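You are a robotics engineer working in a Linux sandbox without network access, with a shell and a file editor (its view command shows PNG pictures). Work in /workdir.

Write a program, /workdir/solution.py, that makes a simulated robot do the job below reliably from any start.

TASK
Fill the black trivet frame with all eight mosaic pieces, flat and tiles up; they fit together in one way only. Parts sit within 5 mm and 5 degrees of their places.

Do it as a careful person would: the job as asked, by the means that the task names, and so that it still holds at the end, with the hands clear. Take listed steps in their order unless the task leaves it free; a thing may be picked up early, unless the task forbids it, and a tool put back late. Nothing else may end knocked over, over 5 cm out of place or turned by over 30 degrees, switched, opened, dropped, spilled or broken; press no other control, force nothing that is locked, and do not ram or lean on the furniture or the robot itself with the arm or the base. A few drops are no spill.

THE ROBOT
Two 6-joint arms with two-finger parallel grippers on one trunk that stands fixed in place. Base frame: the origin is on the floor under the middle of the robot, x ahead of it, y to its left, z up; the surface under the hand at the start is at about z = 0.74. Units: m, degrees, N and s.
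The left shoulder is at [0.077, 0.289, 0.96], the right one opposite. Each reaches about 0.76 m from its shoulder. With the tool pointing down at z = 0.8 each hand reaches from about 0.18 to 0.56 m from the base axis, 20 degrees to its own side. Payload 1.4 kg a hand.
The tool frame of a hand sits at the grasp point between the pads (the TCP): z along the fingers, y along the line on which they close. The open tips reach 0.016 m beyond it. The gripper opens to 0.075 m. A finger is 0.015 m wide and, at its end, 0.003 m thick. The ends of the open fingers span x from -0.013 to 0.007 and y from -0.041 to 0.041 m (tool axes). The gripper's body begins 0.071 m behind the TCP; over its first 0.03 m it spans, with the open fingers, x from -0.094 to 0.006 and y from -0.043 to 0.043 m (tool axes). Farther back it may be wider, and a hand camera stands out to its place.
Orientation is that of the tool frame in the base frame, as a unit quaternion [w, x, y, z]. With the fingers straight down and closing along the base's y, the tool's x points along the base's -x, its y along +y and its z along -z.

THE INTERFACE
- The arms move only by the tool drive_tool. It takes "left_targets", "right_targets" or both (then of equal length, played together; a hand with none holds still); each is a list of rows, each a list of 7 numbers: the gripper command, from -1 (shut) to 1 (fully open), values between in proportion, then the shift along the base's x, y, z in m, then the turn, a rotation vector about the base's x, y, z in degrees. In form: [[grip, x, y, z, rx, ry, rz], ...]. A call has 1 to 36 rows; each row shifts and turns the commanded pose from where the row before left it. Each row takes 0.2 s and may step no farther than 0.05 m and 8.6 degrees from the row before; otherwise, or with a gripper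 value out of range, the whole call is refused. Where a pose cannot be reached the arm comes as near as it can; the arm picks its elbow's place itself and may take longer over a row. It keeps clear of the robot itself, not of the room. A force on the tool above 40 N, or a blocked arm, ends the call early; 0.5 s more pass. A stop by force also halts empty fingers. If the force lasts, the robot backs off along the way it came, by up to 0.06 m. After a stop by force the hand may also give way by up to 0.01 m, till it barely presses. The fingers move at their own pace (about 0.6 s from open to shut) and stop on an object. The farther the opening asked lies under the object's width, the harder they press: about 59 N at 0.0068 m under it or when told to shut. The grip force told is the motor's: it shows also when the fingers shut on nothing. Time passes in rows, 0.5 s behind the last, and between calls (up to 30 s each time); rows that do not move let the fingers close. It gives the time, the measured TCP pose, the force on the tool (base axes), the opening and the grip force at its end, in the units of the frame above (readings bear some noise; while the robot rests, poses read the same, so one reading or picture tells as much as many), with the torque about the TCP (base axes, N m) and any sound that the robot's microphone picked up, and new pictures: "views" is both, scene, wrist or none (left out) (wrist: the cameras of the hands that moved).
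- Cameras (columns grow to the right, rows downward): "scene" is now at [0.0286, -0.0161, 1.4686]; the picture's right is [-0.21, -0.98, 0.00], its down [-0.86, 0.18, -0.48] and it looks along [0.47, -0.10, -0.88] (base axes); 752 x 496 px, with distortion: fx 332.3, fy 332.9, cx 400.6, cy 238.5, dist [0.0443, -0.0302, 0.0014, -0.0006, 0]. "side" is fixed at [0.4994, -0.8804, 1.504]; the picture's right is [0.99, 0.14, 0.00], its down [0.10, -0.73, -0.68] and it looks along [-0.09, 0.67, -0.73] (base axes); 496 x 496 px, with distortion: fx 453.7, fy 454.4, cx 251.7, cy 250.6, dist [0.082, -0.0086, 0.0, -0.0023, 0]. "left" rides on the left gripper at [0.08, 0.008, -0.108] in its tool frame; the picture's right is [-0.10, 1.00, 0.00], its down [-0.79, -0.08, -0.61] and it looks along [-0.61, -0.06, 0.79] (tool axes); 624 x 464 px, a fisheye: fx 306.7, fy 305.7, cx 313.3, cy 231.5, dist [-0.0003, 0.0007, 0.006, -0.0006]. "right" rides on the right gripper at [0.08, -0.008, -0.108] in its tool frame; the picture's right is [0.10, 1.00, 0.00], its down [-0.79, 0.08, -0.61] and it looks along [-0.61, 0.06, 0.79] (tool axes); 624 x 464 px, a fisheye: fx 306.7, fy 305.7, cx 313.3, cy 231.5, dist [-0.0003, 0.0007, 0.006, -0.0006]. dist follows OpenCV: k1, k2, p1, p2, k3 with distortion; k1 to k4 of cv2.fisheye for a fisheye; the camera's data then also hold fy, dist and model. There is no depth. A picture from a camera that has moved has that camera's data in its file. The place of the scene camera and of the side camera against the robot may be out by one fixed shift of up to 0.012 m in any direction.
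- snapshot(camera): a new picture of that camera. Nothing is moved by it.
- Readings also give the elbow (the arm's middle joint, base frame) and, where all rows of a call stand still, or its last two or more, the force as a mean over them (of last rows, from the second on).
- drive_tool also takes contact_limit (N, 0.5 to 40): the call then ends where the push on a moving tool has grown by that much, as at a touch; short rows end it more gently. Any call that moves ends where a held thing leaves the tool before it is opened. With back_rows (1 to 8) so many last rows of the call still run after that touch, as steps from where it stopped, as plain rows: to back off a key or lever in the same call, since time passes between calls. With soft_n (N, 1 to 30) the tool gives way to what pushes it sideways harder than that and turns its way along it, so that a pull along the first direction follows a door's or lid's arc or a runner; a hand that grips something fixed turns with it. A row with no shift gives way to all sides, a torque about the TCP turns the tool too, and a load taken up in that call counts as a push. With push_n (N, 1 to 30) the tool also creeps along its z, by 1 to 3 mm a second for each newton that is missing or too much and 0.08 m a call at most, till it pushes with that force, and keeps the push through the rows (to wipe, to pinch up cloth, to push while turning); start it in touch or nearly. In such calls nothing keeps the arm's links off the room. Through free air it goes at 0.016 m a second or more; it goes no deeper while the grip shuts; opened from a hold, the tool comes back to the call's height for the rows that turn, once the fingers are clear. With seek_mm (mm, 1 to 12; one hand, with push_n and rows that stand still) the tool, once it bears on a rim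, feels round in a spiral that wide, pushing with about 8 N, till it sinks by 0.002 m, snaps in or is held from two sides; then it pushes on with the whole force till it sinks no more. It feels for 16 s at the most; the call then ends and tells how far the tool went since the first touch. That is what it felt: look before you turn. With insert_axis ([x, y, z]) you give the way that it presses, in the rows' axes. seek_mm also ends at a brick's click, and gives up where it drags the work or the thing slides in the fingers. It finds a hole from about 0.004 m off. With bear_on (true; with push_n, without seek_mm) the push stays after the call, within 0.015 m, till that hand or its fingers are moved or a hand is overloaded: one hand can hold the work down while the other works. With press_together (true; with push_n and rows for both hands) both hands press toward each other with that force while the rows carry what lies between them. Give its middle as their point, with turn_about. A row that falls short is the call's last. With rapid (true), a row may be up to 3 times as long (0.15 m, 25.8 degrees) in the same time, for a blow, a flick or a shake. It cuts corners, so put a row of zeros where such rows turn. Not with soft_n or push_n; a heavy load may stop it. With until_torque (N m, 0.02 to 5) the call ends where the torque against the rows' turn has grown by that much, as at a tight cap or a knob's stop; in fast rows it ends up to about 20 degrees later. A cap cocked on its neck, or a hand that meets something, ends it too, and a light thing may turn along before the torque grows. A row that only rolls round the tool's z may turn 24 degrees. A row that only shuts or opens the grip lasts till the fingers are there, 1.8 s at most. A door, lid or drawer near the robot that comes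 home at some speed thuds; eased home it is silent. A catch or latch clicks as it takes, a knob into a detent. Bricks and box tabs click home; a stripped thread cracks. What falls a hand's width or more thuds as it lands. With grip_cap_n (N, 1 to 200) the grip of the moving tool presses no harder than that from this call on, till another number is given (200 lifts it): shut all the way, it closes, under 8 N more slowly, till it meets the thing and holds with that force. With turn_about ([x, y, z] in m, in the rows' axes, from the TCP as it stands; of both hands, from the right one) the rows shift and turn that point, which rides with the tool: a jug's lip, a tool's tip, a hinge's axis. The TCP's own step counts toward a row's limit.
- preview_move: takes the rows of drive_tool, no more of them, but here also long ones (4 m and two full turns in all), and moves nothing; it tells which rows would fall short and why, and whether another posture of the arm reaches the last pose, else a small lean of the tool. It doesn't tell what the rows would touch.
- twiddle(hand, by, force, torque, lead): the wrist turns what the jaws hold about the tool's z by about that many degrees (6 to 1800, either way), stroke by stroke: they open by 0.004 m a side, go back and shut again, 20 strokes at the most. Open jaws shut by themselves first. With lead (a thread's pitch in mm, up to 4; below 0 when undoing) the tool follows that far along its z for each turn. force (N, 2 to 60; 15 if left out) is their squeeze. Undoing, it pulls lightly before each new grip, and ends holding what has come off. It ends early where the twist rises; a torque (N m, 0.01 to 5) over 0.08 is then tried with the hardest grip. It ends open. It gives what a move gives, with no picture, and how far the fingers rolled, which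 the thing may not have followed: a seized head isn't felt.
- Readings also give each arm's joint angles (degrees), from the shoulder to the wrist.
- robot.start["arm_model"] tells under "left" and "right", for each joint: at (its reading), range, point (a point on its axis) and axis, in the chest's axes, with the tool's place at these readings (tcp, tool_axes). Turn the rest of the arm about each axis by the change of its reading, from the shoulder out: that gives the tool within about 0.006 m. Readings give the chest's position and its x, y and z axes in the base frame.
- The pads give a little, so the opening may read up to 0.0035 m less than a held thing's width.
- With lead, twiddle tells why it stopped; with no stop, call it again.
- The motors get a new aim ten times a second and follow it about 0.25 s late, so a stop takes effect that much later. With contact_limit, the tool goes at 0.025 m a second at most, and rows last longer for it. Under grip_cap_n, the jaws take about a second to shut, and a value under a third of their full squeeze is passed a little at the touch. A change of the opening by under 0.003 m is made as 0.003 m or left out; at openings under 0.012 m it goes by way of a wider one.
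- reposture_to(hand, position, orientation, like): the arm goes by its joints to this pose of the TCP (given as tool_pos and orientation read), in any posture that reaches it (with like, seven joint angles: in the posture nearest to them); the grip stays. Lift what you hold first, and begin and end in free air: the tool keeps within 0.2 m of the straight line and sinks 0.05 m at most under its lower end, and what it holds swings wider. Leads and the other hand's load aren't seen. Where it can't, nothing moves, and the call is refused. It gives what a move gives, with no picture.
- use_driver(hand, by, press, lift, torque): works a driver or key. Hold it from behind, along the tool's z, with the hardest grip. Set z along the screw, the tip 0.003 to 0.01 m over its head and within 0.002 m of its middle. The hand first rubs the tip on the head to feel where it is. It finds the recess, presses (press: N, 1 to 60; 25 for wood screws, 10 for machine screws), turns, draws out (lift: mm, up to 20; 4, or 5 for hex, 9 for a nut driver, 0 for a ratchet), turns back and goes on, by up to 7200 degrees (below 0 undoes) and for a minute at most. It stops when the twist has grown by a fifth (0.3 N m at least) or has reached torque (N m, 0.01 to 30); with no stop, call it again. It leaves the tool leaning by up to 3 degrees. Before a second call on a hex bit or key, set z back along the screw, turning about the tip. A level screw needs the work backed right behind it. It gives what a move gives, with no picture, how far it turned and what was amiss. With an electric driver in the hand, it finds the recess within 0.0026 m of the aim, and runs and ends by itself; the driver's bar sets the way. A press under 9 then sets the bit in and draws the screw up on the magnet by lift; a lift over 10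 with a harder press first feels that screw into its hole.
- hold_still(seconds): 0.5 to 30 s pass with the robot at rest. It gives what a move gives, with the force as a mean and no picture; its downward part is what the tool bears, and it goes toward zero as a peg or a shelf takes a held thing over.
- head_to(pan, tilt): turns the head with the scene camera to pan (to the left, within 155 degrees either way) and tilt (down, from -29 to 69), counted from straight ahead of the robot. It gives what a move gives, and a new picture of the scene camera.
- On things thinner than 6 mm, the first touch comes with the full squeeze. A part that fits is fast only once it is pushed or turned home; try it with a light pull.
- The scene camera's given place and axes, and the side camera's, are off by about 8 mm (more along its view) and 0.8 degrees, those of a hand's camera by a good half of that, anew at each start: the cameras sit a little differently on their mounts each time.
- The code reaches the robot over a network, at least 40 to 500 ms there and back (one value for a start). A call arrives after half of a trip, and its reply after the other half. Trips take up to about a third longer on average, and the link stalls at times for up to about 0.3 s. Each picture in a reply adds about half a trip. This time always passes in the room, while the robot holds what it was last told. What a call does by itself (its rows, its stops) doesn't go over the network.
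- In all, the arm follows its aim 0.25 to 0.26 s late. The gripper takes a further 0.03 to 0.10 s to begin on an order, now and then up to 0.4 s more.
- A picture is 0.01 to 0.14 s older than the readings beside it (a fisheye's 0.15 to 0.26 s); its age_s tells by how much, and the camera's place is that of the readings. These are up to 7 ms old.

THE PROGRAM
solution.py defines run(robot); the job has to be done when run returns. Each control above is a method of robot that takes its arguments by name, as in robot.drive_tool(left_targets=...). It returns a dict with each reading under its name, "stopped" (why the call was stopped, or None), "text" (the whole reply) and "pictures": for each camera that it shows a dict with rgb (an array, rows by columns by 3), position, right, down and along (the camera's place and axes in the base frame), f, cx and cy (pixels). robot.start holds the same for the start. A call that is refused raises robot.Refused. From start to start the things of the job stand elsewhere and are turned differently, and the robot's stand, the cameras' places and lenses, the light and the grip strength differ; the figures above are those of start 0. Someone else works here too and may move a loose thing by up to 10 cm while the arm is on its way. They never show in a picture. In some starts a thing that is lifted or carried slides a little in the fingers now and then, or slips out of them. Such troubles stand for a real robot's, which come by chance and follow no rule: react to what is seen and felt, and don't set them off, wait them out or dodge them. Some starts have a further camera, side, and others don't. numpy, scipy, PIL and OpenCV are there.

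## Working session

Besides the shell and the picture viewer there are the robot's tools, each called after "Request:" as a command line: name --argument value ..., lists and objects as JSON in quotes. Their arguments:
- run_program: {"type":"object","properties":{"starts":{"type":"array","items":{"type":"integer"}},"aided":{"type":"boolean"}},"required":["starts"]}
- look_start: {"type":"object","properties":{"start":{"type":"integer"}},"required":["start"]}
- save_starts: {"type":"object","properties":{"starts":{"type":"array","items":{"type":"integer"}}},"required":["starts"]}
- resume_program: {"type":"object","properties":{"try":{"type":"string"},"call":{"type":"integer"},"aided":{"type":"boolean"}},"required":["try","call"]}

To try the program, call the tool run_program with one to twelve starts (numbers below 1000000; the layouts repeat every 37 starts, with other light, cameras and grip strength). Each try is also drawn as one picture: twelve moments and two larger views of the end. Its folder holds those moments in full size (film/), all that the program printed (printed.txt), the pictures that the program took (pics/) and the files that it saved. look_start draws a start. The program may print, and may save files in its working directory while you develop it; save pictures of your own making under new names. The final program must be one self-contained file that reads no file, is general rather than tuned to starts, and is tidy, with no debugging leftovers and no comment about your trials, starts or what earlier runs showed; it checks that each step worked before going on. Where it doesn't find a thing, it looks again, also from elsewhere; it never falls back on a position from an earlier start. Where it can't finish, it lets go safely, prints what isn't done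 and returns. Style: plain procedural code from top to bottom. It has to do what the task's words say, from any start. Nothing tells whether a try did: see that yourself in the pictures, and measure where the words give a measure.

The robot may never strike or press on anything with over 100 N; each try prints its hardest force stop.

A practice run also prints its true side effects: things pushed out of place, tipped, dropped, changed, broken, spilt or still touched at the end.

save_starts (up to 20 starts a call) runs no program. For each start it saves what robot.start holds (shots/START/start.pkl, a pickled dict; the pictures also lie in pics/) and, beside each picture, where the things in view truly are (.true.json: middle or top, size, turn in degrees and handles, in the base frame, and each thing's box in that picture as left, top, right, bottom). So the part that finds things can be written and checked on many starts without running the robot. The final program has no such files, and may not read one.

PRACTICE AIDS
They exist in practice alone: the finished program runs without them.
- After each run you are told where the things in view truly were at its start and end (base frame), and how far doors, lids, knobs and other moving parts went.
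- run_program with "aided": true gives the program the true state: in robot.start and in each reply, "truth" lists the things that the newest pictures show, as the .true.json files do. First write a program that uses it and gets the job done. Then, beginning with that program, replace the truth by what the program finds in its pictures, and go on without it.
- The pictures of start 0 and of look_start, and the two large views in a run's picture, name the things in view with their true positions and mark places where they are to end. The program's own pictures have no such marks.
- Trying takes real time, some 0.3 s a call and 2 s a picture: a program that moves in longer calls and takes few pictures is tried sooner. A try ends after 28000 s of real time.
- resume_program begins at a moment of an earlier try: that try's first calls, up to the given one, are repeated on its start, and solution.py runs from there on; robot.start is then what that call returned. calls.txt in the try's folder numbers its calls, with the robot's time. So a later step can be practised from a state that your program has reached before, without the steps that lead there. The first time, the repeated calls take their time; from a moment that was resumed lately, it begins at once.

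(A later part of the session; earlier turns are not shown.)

```bash
cd /workdir && sed -n 1,560p solution.py
```

```text
"""Fills the trivet frame with its eight mosaic pieces.

The head camera gives a rough map of the table. The hand cameras refine it: the edges of the frame and of the
pieces are fitted to each picture, which also tells where the hand truly is. Each piece is gripped (after being
pulled nearer or handed over by way of the table, if need be), lowered between its neighbours, moved in over its
seat, let go and checked.
"""
import itertools
from types import SimpleNamespace

import cv2
import numpy as np
from scipy.spatial.transform import Rotation

# ---------------------------------------------------------------- the mosaic

# The one way in which the pieces fill the frame, seen from above.
TILING = ["red    red    red    grey   grey   grey",
          "red    yellow yellow grey   teal   grey",
          "red    yellow orange orange teal   teal",
          "blue   orange orange teal   teal   green",
          "blue   orange white  green  green  green",
          "blue   blue   white  white  white  green"]
# Colours as (log red/green, log blue/green).
TINT = {"red": (0.89, -0.11), "yellow": (0.17, -0.96), "orange": (0.49, -0.73), "blue": (-0.49, 0.45),
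        "teal": (-0.94, 0.03), "green": (-0.42, -0.55), "grey": (-0.07, 0.05), "white": (0.0, 0.0)}
TABLE_TINT = np.array([-0.08, -0.11])
PIECES = list(TINT)
TABLE_Z = 0.74
# Sizes in m: a cell is a tile on a wider base; the frame is a square wall around a raised floor.
PITCH, TILE_HALF, PIECE_HALF, PIECE_H, BASE_H = 0.026, 0.0114, 0.0125, 0.016, 0.013
FOOT_HALF, FOOT_H = 0.0122, 0.0012
FRAME_HALF, POCKET_HALF, LIP_HALF, FRAME_H, FLOOR_H = 0.0865, 0.0785, 0.0791, 0.0153, 0.008
# Kinds of edges (the first three tell whether a fit is good), and the narrowing bands in pixels to seek them in.
TILE_TOP, OUTLINE, BRINK, INNER, FOOT, LESSER, DARK = range(7)
WIDTHS = (5, 3, 2, 1.2, 0.7)
AXES = np.array([[1.0, 0, 0], [0, 1, 0], [-1, 0, 0], [0, -1, 0]])
UP = np.array([0.0, 0, 1])

# Each piece's cells in the frame, its own origin in the frame, and its cells about that origin.
SOLVED = {n: np.array([[(2.5 - r) * PITCH, (2.5 - c) * PITCH, 0.0] for r, row in enumerate(TILING)
                       for c, word in enumerate(row.split()) if word == n]) for n in PIECES}
HOME = {n: (c.min(0) + c.max(0)) / 2 for n, c in SOLVED.items()}
CELLS = {n: SOLVED[n] - HOME[n] for n in PIECES}


# ---------------------------------------------------------------- poses

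def turn(vector):
    return Rotation.from_rotvec(vector).as_matrix()


def turn_of(rotation):
    return Rotation.from_matrix(rotation).as_rotvec()


def pose(position, rotation=np.eye(3)):
    result = np.eye(4)
    result[:3, :3], result[:3, 3] = rotation, position
    return result


def flat(position, yaw):
    return pose(position, turn(UP * yaw))


def yaw_of(t):
    return np.arctan2(t[1, 0] - t[0, 1], t[0, 0] + t[1, 1])


def wrap(angle):
    return (angle + np.pi) % (2 * np.pi) - np.pi


def inverse(t):
    return np.linalg.inv(t)


def apply(t, points):
    return points @ t[:3, :3].T + t[:3, 3]


def nudged(t, step):
    """The pose shifted by step[:3] and turned about its own origin by step[3:]."""
    return pose(t[:3, 3] + step[:3], turn(step[3:]) @ t[:3, :3])


def gap(a, b):
    """The step that nudges pose b onto pose a."""
    return np.r_[a[:3, 3] - b[:3, 3], turn_of(a[:3, :3] @ b[:3, :3].T)]


def ramp(x, low, high):
    return np.clip((x - low) / (high - low), 0, 1)


# ---------------------------------------------------------------- pictures

def camera_pose(picture):
    axes = np.stack([picture["right"], picture["down"], picture["along"]], 1)
    return pose(picture["position"], Rotation.from_matrix(axes).as_matrix())


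def project(view, points):
    """Pixels of points given in the camera's frame."""
    x, y, z = points[..., 0], points[..., 1], points[..., 2]
    k = view["dist"]
    if view["model"] == "fisheye":
        r = np.hypot(x, y) + 1e-12
        a = np.arctan2(r, z)
        a2 = a * a
        scale = a * (1 + a2 * (k[0] + a2 * (k[1] + a2 * (k[2] + a2 * k[3])))) / r
        u, v = x * scale, y * scale
    else:
        z = np.maximum(z, 1e-3)
        x, y = x / z, y / z
        r2 = np.minimum(x * x + y * y, 2.5)
        scale = 1 + r2 * (k[0] + r2 * (k[1] + r2 * k[4]))
        u = x * scale + 2 * k[2] * x * y + k[3] * (r2 + 2 * x * x)
        v = y * scale + k[2] * (r2 + 2 * y * y) + 2 * k[3] * x * y
    return np.stack([view["f"] * u + view["cx"], view["fy"] * v + view["cy"]], -1)


def sample(image, pixels, outside=0.0):
    """The image's values at these pixels, interpolated."""
    count = pixels[..., 0].size
    grid = np.zeros((count // 1024 + 1, 1024, 2), np.float32)
    grid.reshape(-1, 2)[:count] = pixels.reshape(-1, 2)
    values = cv2.remap(image, grid, None, cv2.INTER_LINEAR, borderValue=outside)
    return values.reshape(-1, *image.shape[2:])[:count].reshape(pixels.shape[:-1] + image.shape[2:])


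def make_view(picture, hidden=None):
    """A picture with its colours measured against those of the table top."""
    view = dict(picture)
    smooth = cv2.GaussianBlur(picture["rgb"].astype(np.float32), (0, 0), 0.7)
    logs = np.log(cv2.GaussianBlur(smooth, (0, 0), 0.8) + 8)
    tint = np.stack([logs[..., 0] - logs[..., 1], logs[..., 2] - logs[..., 1]], -1)
    light = logs.mean(-1)
    rows, columns = np.indices(light.shape)
    clear = np.ones(light.shape, np.uint8)
    if picture["model"] == "fisheye":
        clear[np.hypot(columns - picture["cx"], rows - picture["cy"]) > 325] = 0
    if hidden is not None:
        clear[hidden > 0] = 0
    clear = cv2.erode(clear, np.ones((5, 5)), borderValue=0).astype(np.float32)
    green = -tint.sum(-1)
    table = (clear > 0) & (green > 0.1) & (green < 0.45) & (np.abs(tint[..., 0] + 0.06) < 0.2) & (light > 3.8)
    base = np.median(tint[table], 0) if table.any() else TABLE_TINT
    tint = tint - base + TABLE_TINT
    table = ramp(np.linalg.norm(tint - TABLE_TINT, axis=-1), 0.11, 0.05).astype(np.float32) * clear
    level = np.median(light[table > 0.5]) if table.max() > 0.5 else np.median(light)
    weight = cv2.blur(table, (61, 61))
    local = (cv2.blur(table * (light - level), (61, 61))) / (weight + 0.03)
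    view.update(smooth=smooth, tint=tint.astype(np.float32), light=light - level - local, table=table, clear=clear)
    return view


def likeness(view, name):
    """How well each pixel suits the colour of this thing, from 0 to 1."""
    tint, light = view["tint"], view["light"]
    strength = np.linalg.norm(tint, axis=-1)
    if name == "frame":
        result = ramp(strength, 0.16, 0.1) * (1 - view["table"])
        if view["model"] != "fisheye":
            result *= ramp(light, -0.15, -0.45)
    elif name == "white":
        result = ramp(strength, 0.11, 0.06) * ramp(light, 0.05, 0.3)
    elif name == "grey":
        result = ramp(np.linalg.norm(tint - TINT[name], axis=-1), 0.085, 0.04) * ramp(light, -0.75, -0.45)
    else:
        aim = np.array(TINT[name]) / np.linalg.norm(TINT[name])
        least = 0.2 if name == "green" else 0.13
        result = ramp(tint @ aim / (strength + 1e-6), 0.95, 0.985) * ramp(strength, least, least + 0.12)
    return (result * view["clear"]).astype(np.float32)


# ---------------------------------------------------------------- finding things

def probes(name, eye):
    """Points in a thing's own frame that should show its colour, and points around it that should not."""
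    if name == "frame":
        rim = [(FRAME_HALF * a + spot * b, a) for a, b in zip(AXES, np.roll(AXES, 1, 0))
               for spot in np.linspace(-0.08, 0.08, 12)]
        return (np.array([p - 0.004 * a + FRAME_H * UP for p, a in rim]),
                np.array([p + 0.005 * a + FRAME_H * UP * (eye @ a < FRAME_HALF) for p, a in rim]))
    cells = CELLS[name]
    corners = 0.006 * (AXES + np.roll(AXES, 1, 0))
    inside = (cells[:, None] + corners).reshape(-1, 3)
    outside = np.array([c + far * a + aside * b for c in cells for a, b in zip(AXES, np.roll(AXES, 1, 0))
                        for far, aside in ((0.0185, 0), (0.024, -0.007), (0.024, 0.007))
                        if not has_cell(name, c + PITCH * a)])
    return inside + PIECE_H * UP, outside + PIECE_H * UP


def match(view, camera, things, pivot, reach, yaws, step):
    """Shifts and turns a group of things in the plane of the pose pivot till their colours fit: (score, things)."""
    line = np.arange(-round(reach / step), round(reach / step) + 1) * step
    shifts = np.stack([*np.meshgrid(line, line), np.zeros((len(line), len(line)))], -1).reshape(-1, 1, 3)
    scores, weights = np.zeros((2, len(yaws), len(shifts)))
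    for name, place in things.items():
        like = likeness(view, name)
        around = view["table"] if name == "frame" else view["clear"] - like
        inside, outside = probes(name, apply(inverse(place), camera[:3, 3]))
        points, n = apply(inverse(pivot) @ place, np.r_[inside, outside]), len(inside)
        for k, yaw in enumerate(yaws):
            pixels = project(view, apply(inverse(camera) @ pivot, shifts + points @ turn(UP * yaw).T))
            seen = sample(view["clear"], pixels)
            own = sample(like, pixels[:, :n]).sum(1)
            other = (sample(around, pixels[:, n:]).sum(1) + 0.5) / (seen[:, n:].sum(1) + 1)
            scores[k] += own * other
            weights[k] += seen[:, :n].sum(1) + 0.1 * n
    scores = scores / weights - 0.02 * (np.linalg.norm(shifts[:, 0], axis=1) / max(reach, 0.02)) ** 2
    k, i = np.unravel_index(scores.argmax(), scores.shape)
    moved = pivot @ flat(shifts[i, 0], yaws[k]) @ inverse(pivot)
    return scores[k, i], {n: moved @ t for n, t in things.items()}


def has_cell(name, point):
    return np.linalg.norm(CELLS[name] - point, axis=1).min() < 0.001


def piece_edges(name):
    """Points on the level edges of a piece's tiles and base: (points, directions, outward normals, kinds)."""
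    edges = []
    for cell in CELLS[name]:
        for outward, along in zip(AXES, np.roll(AXES, 1, 0)):
            lines = [(TILE_HALF, PIECE_H, TILE_TOP), (TILE_HALF, BASE_H, LESSER)]
            if not has_cell(name, cell + PITCH * outward):
                lines += [(PIECE_HALF, BASE_H, LESSER), (FOOT_HALF, FOOT_H, FOOT)]
            edges += [(cell + half * outward + spot * along + height * UP, along, outward, kind)
                      for half, height, kind in lines for spot in (-0.007, 0, 0.007)]
    return tuple(np.array(column) for column in zip(*edges))


def frame_edges(eye):
    """The same for those top edges of the frame's walls that stand out as seen from eye."""
    edges = []
    for outward, along in zip(AXES, np.roll(AXES, 1, 0)):
        beyond = eye @ outward - FRAME_HALF
        lines = [(FRAME_HALF, 1, OUTLINE)] if beyond < 0 else [(FRAME_HALF, 1, BRINK)] if beyond > 0.08 * eye[2] else []
        if beyond < -0.3 * eye[2]:
            lines.append((LIP_HALF, -1, INNER))
        edges += [(half * outward + spot * along + FRAME_H * UP, along, sign * outward, kind)
                  for half, sign, kind in lines for spot in np.linspace(-1, 1, 24) * (half - 0.005)]
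    return tuple(np.array(column) for column in zip(*edges))


def boxes_of(name, as_seen=False):
    """A thing as boxes in its own frame: (middles, half sizes); as_seen leaves out what its rounded edges lack."""
    if name == "frame":
        wall = (FRAME_HALF - (LIP_HALF if as_seen else POCKET_HALF)) / 2
        across = np.abs(AXES) * wall + np.abs(np.roll(AXES, 1, 0)) * FRAME_HALF
        return AXES * (FRAME_HALF - wall) + UP * FRAME_H / 2, across + UP * FRAME_H / 2
    sizes = [(FOOT_HALF, BASE_H), (TILE_HALF, PIECE_H)] if as_seen else [(PIECE_HALF, PIECE_H)]
    boxes = [(cell + UP * height / 2, [half, half, height / 2]) for half, height in sizes for cell in CELLS[name]]
    return tuple(np.array(column) for column in zip(*boxes))


def covered(points, eye, things):
    """Which of the points these things hide from the eye."""
    result = np.zeros(len(points), bool)
    for name, place in things.items():
        middles, halves = boxes_of(name, as_seen=True)
        start = apply(inverse(place), points)[:, None]
        ray = apply(inverse(place), eye) - start + 1e-12
        low, high = (middles - halves - start) / ray, (middles + halves - start) / ray
        enter, leave = np.minimum(low, high).max(-1), np.maximum(low, high).min(-1)
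        result |= ((enter < leave) & (leave > 0) & (enter < 1)).any(1)
    return result


def edges_across(view, pixels, normals, span, kinds):
    """The picture's edges along each normal within span pixels: their offsets and their strengths from 0 to 1."""
    steps = np.arange(-np.ceil(span) - 2, np.ceil(span) + 2.1, 0.5)
    sideways = normals[:, ::-1] * [1, -1] * np.where(np.isin(kinds, (OUTLINE, BRINK, INNER)), 1.8, 0.9)[:, None]
    line = pixels[:, None] + normals[:, None] * steps[:, None]
    colours = sum(sample(view["smooth"], line + s * sideways[:, None]) for s in range(-3, 4)) / 7
    change = colours[:, 4:-2] - colours[:, 2:-4]
    slope = np.linalg.norm(change, axis=-1)
    slope[kinds == DARK] = np.maximum(0.5 * change[kinds == DARK].sum(-1), 0)
    walls = np.isin(kinds, (BRINK, INNER))
    slope[walls] = np.maximum(-0.6 * change[walls].sum(-1), 0)
    left, middle, right = slope[:, :-2], slope[:, 1:-1], slope[:, 2:]
    light = np.log(colours.mean(-1) + 3)
    offsets = (steps[4:-4] + 0.25 * np.clip((left - right) / np.minimum(left - 2 * middle + right, -1e-6), -1, 1)
               - 0.3 * (light[:, 2:-6] - light[:, 6:-2]))
    strengths = (middle >= left) * (middle > right) * (middle > 2.5) * middle ** 2 / (middle ** 2 + 7 ** 2)
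    green = np.log(colours + 8) @ np.float32([-0.5, 1, -0.5])
    leaves = np.maximum(ramp(green[:, 8:] - green[:, :-8], 0.025, 0.06), ramp(light[:, 8:] - light[:, :-8], 0.5, 0.7))
    strengths[kinds == OUTLINE] *= leaves[kinds == OUTLINE]
    return offsets, strengths


def linearise(view, camera, points, tangents, outward):
    """Pixels of edge points, the edges' normals in the picture, and pixels along these per metre that a point moves."""
    local = apply(inverse(camera), points)
    pixels = project(view, local)
    jacobian = (project(view, local[:, None] + 1e-5 * camera[:3, :3]) - pixels[:, None]) / 1e-5
    normals = np.einsum("ni,nij->nj", tangents, jacobian)[:, ::-1] * [1, -1]
    normals /= np.linalg.norm(normals, axis=1, keepdims=True)
    gain = np.einsum("nij,nj->ni", jacobian, normals)
    sign = np.sign((gain * outward).sum(1))[:, None]
    return pixels, normals * sign, gain * sign


def edge_step(rows, offsets, strengths, stiffness, pull, widths):
    """The step that brings the model's edges onto the nearest in the picture, held by springs to the pull."""
    step = np.zeros(len(pull))
    for width in widths:
        weights = strengths * np.exp(-0.5 * ((offsets - (rows @ step)[:, None]) / width) ** 2)
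        total = weights.sum(1) + 1e-9
        trust = total / (total + 0.2) / max(width, 1.0) ** 2
        step = np.linalg.solve(rows.T * trust @ rows + np.diag(stiffness),
                               rows.T @ (trust * (weights * offsets).sum(1) / total) + stiffness * pull)
    return step


def agreement(offsets, strengths):
    """For each edge point, how closely a clear edge of the picture lies on it, from 0 to 1."""
    return (ramp(strengths, 0.1, 0.4) * ramp(np.abs(offsets), 1.2, 0.6)).max(1)


def fit(view, camera, things, slack, others=None, widths=WIDTHS):
    """Moves the camera and the things till their edges lie on the picture's.

    slack gives, for each of them, how far it may be off (shifts and turns in base axes). Returns the camera,
    the things, and for each thing the number of main edge points in view and the share of them that fit."""
    names = list(things)
    poses = [camera] + [things[n] for n in names]
    priors = list(poses)
    stiffness = 1 / np.concatenate([slack["camera"]] + [slack[n] for n in names]) ** 2
    quality = {n: (0, 0.0) for n in names}
    for width in (*widths, widths[-1]):
        eye = poses[0][:3, 3]
        placed = {**(others or {}), **dict(zip(names, poses[1:]))}
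        parts = []
        for i, name in enumerate(names, 1):
            place = poses[i]
            points, tangents, outward, kinds = (frame_edges(apply(inverse(place), eye)) if name == "frame"
                                                else PIECE_EDGES[name])
            points, tangents, outward = apply(place, points), tangents @ place[:3, :3].T, outward @ place[:3, :3].T
            pixels, normals, gain = linearise(view, poses[0], points, tangents, outward)
            good = (sample(view["clear"], pixels) > 0.99) & ((gain * outward).sum(1) > 200)
            near = {n: t for n, t in placed.items() if np.linalg.norm((t - place)[:3, 3]) < 0.16}
            good[good] = ~covered((points + 0.0002 * (outward + place[:3, 2]))[good], eye, near)
            near.pop(name)
            good[good] = ~covered((points + 0.002 * outward * (kinds == OUTLINE)[:, None])[good], eye, near)
            main = kinds[good] <= BRINK
            if not main.any():
                continue
            offsets, strengths = edges_across(view, pixels[good], normals[good], 2.5 * width + 1, kinds[good])
            quality[name] = (int(main.sum()), float(agreement(offsets, strengths)[main].mean()))
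            rows = np.zeros((good.sum(), 6 * len(poses)))
            rows[:, :6] = -np.c_[gain, np.cross(points - eye, gain)][good]
            rows[:, 6 * i:6 * i + 6] = np.c_[gain, np.cross(points - place[:3, 3], gain)][good]
            weights = np.where((kinds[good] == LESSER) & (width < 1.5), 0.3, 1)
            parts.append((rows, offsets, strengths * weights[:, None]))
        if not parts:
            break
        pull = np.concatenate([gap(a, b) for a, b in zip(priors, poses)])
        step = edge_step(*map(np.concatenate, zip(*parts)), stiffness, pull, [width] * 5)
        poses = [nudged(t, s) for t, s in zip(poses, step.reshape(-1, 6))]
    return poses[0], dict(zip(names, poses[1:])), quality


PIECE_EDGES = {n: piece_edges(n) for n in PIECES}


def search(view, camera, name, zone):
    """Looks for a thing lying on the table in a zone (x from, to, y from, to): (score, {name: pose})."""
    xs, ys = np.arange(zone[0], zone[1], 0.004), np.arange(zone[2], zone[3], 0.004)
    grid = np.stack([*np.meshgrid(xs, ys, indexing="ij"), np.full((len(xs), len(ys)), TABLE_Z + PIECE_H)], -1)
    like = sample(likeness(view, name), project(view, apply(inverse(camera), grid)))
    size = 12 if name == "frame" else 5
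    blob = cv2.GaussianBlur(like, (0, 0), size) - 1.5 * cv2.GaussianBlur(like, (0, 0), 2.2 * size)
    tops = np.argwhere((blob >= cv2.dilate(blob, np.ones((11, 11)))) & (blob > 0.01))
    found = [(0.0, {})]
    for i, j in sorted(tops, key=lambda t: -blob[t[0], t[1]])[:5]:
        yaws = np.radians(np.arange(-45, 45, 5) if name == "frame" else np.arange(0, 360, 10))
        place = pose([xs[i], ys[j], TABLE_Z])
        place = match(view, camera, {name: place}, place, 0.024, yaws, 0.004)[1][name]
        found.append(match(view, camera, {name: place}, place, 0.004, np.radians(np.arange(-6, 7, 2)), 0.001))
    return max(found, key=lambda f: f[0])


# ---------------------------------------------------------------- the hand's own outline

# Outlines in the tool frame, with y counted from the inner face of a finger.
FINGER_TIP = np.array([0.0056, 0.0026, 0.0161])
FINGER_OUTSIDE = np.array([[0.0056, 0.0033, 0.0152], [0.0056, 0.0081, -0.0114], [0.0056, 0.0234, -0.0476],
                           [0.0056, 0.0242, -0.0645]])
FINGER_INSIDE = np.array([[-0.0086, 0.0004, 0.0132], [-0.0236, 0.0008, -0.0039], [-0.0531, 0.0027, -0.0369]])
PALM = np.array([[0.0056, -0.065, -0.06], [0.0056, 0, -0.06], [0.0056, 0.065, -0.06], [0.0056, 0.07, -0.16],
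                 [0.0056, -0.07, -0.16]])


def gripper_mask(picture, mount, width):
    """The part of a hand camera's picture that the gripper takes up."""
    mask = np.zeros(picture["rgb"].shape[:2], np.uint8)
    finger = np.r_[[[-0.07, 0.002, -0.058]], FINGER_INSIDE[::-1], [[-0.003, 0, 0.015], FINGER_TIP], FINGER_OUTSIDE]
    for outline in [PALM] + [(finger + [0, width / 2, 0]) * [1, side, 1] for side in (-1, 1)]:
        cv2.fillPoly(mask, [np.round(project(picture, apply(inverse(mount), outline))).astype(np.int32)], 1)
    return mask


def fit_mount(picture, mount, width):
    """The hand camera's true pose in the tool frame, from the open fingers' outline, and the share of it that fits."""
    view = make_view(picture)
    parts = [(FINGER_TIP, [0, 1, 0], [0, 0, 1])] * 3
    for line, normal in ((FINGER_OUTSIDE, [0, 1, 0]), (FINGER_INSIDE, [0, -1, 0])):
        for a, b in zip(line[:-1], line[1:]):
            parts += [(a + t * (b - a), b - a, normal) for t in np.arange(0.1, 0.95, 0.004 / np.linalg.norm(b - a))]
    points, tangents, outward = np.array(parts, float).transpose(1, 0, 2)
    points, tangents, outward = (np.r_[v, v * [1, -1, 1]] for v in (points + [0, width / 2, 0], tangents, outward))
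    line = np.arange(-0.0144, 0.0145, 0.0012)
    shifts = np.stack(np.meshgrid(line, line, line), -1).reshape(-1, 1, 3)
    normals = linearise(view, mount, points, tangents, outward)[1]
    pixels = project(view, apply(inverse(mount), points - shifts))
    contrast = np.linalg.norm(sample(view["smooth"], pixels + 2 * normals)
                              - sample(view["smooth"], pixels - 2 * normals), axis=-1)
    found = nudged(mount, np.r_[shifts[np.minimum(contrast, 50).mean(1).argmax(), 0], 0, 0, 0])
    stiffness = 1 / np.array([0.01] * 3 + [0.006] * 3) ** 2
    for width in (2.0, 1.2, 0.7, 0.7):
        pixels, normals, gain = linearise(view, found, points, tangents, outward)
        offsets, strengths = edges_across(view, pixels, normals, 2.5 * width + 1, np.full(len(points), DARK))
        rows = -np.c_[gain, np.cross(points - found[:3, 3], gain)]
        found = nudged(found, edge_step(rows, offsets, strengths, stiffness, gap(mount, found), [width] * 5))
    return found, agreement(offsets, strengths).mean()


# ---------------------------------------------------------------- the arms

HANDS = ("left", "right")
WRIST_IN_TOOL = np.array([-0.044, 0.0, -0.1663])
WRIST_LINK = 0.074
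DOWN = np.diag([-1.0, 1.0, -1.0])
OPEN_WIDTH = 0.075
TIP = np.array([0.0056, 0.0, 0.016])
CARRY_HEIGHT = 0.042
SWING_RADIUS = 0.43
# The most by which a command is put beyond its goal to make up for friction.
TRIM = np.array([0.003, 0.003, 0.003, 0.01, 0.01, 0.01])


def tool_turn(yaw, lean):
    """The tool pointing down, its fingers leaning away from its camera by lean, heading for yaw."""
    return turn(UP * yaw) @ turn([0, -lean, 0]) @ DOWN


def heading(tools):
    return np.arctan2(-tools[..., 0, 1], tools[..., 1, 1])


def read_tool(reply, hand):
    w, x, y, z = reply[hand + "_orientation"]
    return pose(reply[hand + "_tool_pos"], Rotation.from_quat([x, y, z, w]).as_matrix())


def make_arm(start, hand):
    """What is known of an arm: its links, where it is read and commanded, and how far it truly lies off."""
    points = np.array(start["arm_model"][hand]["point"]) + start["chest position"]
    read = read_tool(start, hand)
    return SimpleNamespace(
        hand=hand, side=1 if hand == "left" else -1, axis=points[0] * [1, 1, 0],
        shoulder=np.array([np.linalg.norm((points[1] - points[0])[:2]), points[1, 2]]),
        upper=np.linalg.norm(points[3] - points[1]), fore=np.linalg.norm(points[4] - points[3]),
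        read=read, command=read, error=np.zeros(6), mount=inverse(read) @ camera_pose(start["pictures"][hand]),
        opening=OPEN_WIDTH, width=start[hand + "_width"], sighted=np.eye(4), view=None,
        held=None, hold=None, gripped=0.0)


def bearing(arm, tools):
    """The direction in which the arm points when its tool has this pose."""
    wrist = tools[..., :3, 3] + tools[..., :3, :3] @ WRIST_IN_TOOL - arm.axis
    return np.arctan2(wrist[..., 1], wrist[..., 0])


def leeway(arm, tools):
    """How far tool poses lie inside the arm's reach, in m (a degree of a joint counts as 2 mm)."""
    wrist = tools[..., :3, 3] + tools[..., :3, :3] @ WRIST_IN_TOOL - arm.axis
    radius = np.hypot(wrist[..., 0], wrist[..., 1])
    out = wrist * [1, 1, 0] / radius[..., None]
    x, z = tools[..., :3, 0], tools[..., :3, 2]
    lean = np.arctan2((z * out).sum(-1), -z[..., 2])
    swing = np.arcsin((z * np.cross(UP, out)).sum(-1))
    inward = -out * np.cos(lean)[..., None] - UP * np.sin(lean)[..., None]
    roll = np.arccos(np.clip((x * inward).sum(-1), -1, 1))
    ahead = radius - WRIST_LINK * np.sin(lean) - arm.shoulder[0]
    above = wrist[..., 2] + WRIST_LINK * np.cos(lean) - arm.shoulder[1]
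    span = np.hypot(ahead, above)
    fold = np.arccos(np.clip((span ** 2 + arm.fore ** 2 - arm.upper ** 2) / (2 * span * arm.fore), -1, 1))
    pitch = 76 + np.degrees(np.arctan2(above, ahead) - fold - lean)
    angles = np.minimum.reduce([118 - np.degrees(roll), 88 - np.abs(pitch), 80 - np.degrees(np.abs(swing)),
                                100 - np.degrees(np.abs(bearing(arm, tools)))])
    return np.minimum.reduce([arm.upper + arm.fore - span, span - 0.13, 0.002 * angles])


def corrected(arm, tools, sign):
    """Tool poses with the arm's error (true less read; it turns with the arm) added or taken off."""
    swing = turn(UP * np.reshape(bearing(arm, tools), (-1, 1)))
    result = tools.reshape(-1, 4, 4).copy()
    result[:, :3, :3] = turn(sign * swing @ arm.error[3:]) @ result[:, :3, :3]
    result[:, :3, 3] += sign * swing @ arm.error[:3]
    return result.reshape(tools.shape)


def true_tool(arm):
    return corrected(arm, arm.read, 1)


def as_read(arm, tools):
    """What the arm reads when its tool truly has these poses."""
    return corrected(arm, tools, -1)


def shifted(t, shift):
    return pose(t[:3, 3] + shift, t[:3, :3])


def radial(arm, tool):
    way = bearing(arm, tool)
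    return np.array([np.cos(way), np.sin(way), 0])


def distance_from(arm, t):
    return np.linalg.norm((t[:3, 3] - arm.axis)[:2])


def wrist_radius(arm, tool):
    """How far out the hand stands, taken halfway between the fingers and the wrist."""
    return distance_from(arm, tool @ pose(WRIST_IN_TOOL / 2))


def drawn_in(arm, tool, margin=0.006):
    """The pose, brought toward the arm's base as far as it takes to reach it."""
    while leeway(arm, tool) < margin and distance_from(arm, tool) > 0.35:
        tool = shifted(tool, -0.002 * radial(arm, tool))
    return tool


# ---------------------------------------------------------------- moving

class Trouble(Exception):
    """A step did not work out."""


def take_reply(job, reply):
    for arm in job.arms.values():
        arm.read, arm.width = read_tool(reply, arm.hand), reply[arm.hand + "_width"]


def in_rows(start, poses):
    """The poses, with more put between those that lie too far apart for one row."""
    for a, b in zip([start] + poses, poses):
        step = gap(b, a)
        count = int(max(np.linalg.norm(step[:3]) / 0.049, np.degrees(np.linalg.norm(step[3:])) / 8.5)) + 1
        yield from (nudged(a, step * k / count) for k in range(1, count + 1))
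```

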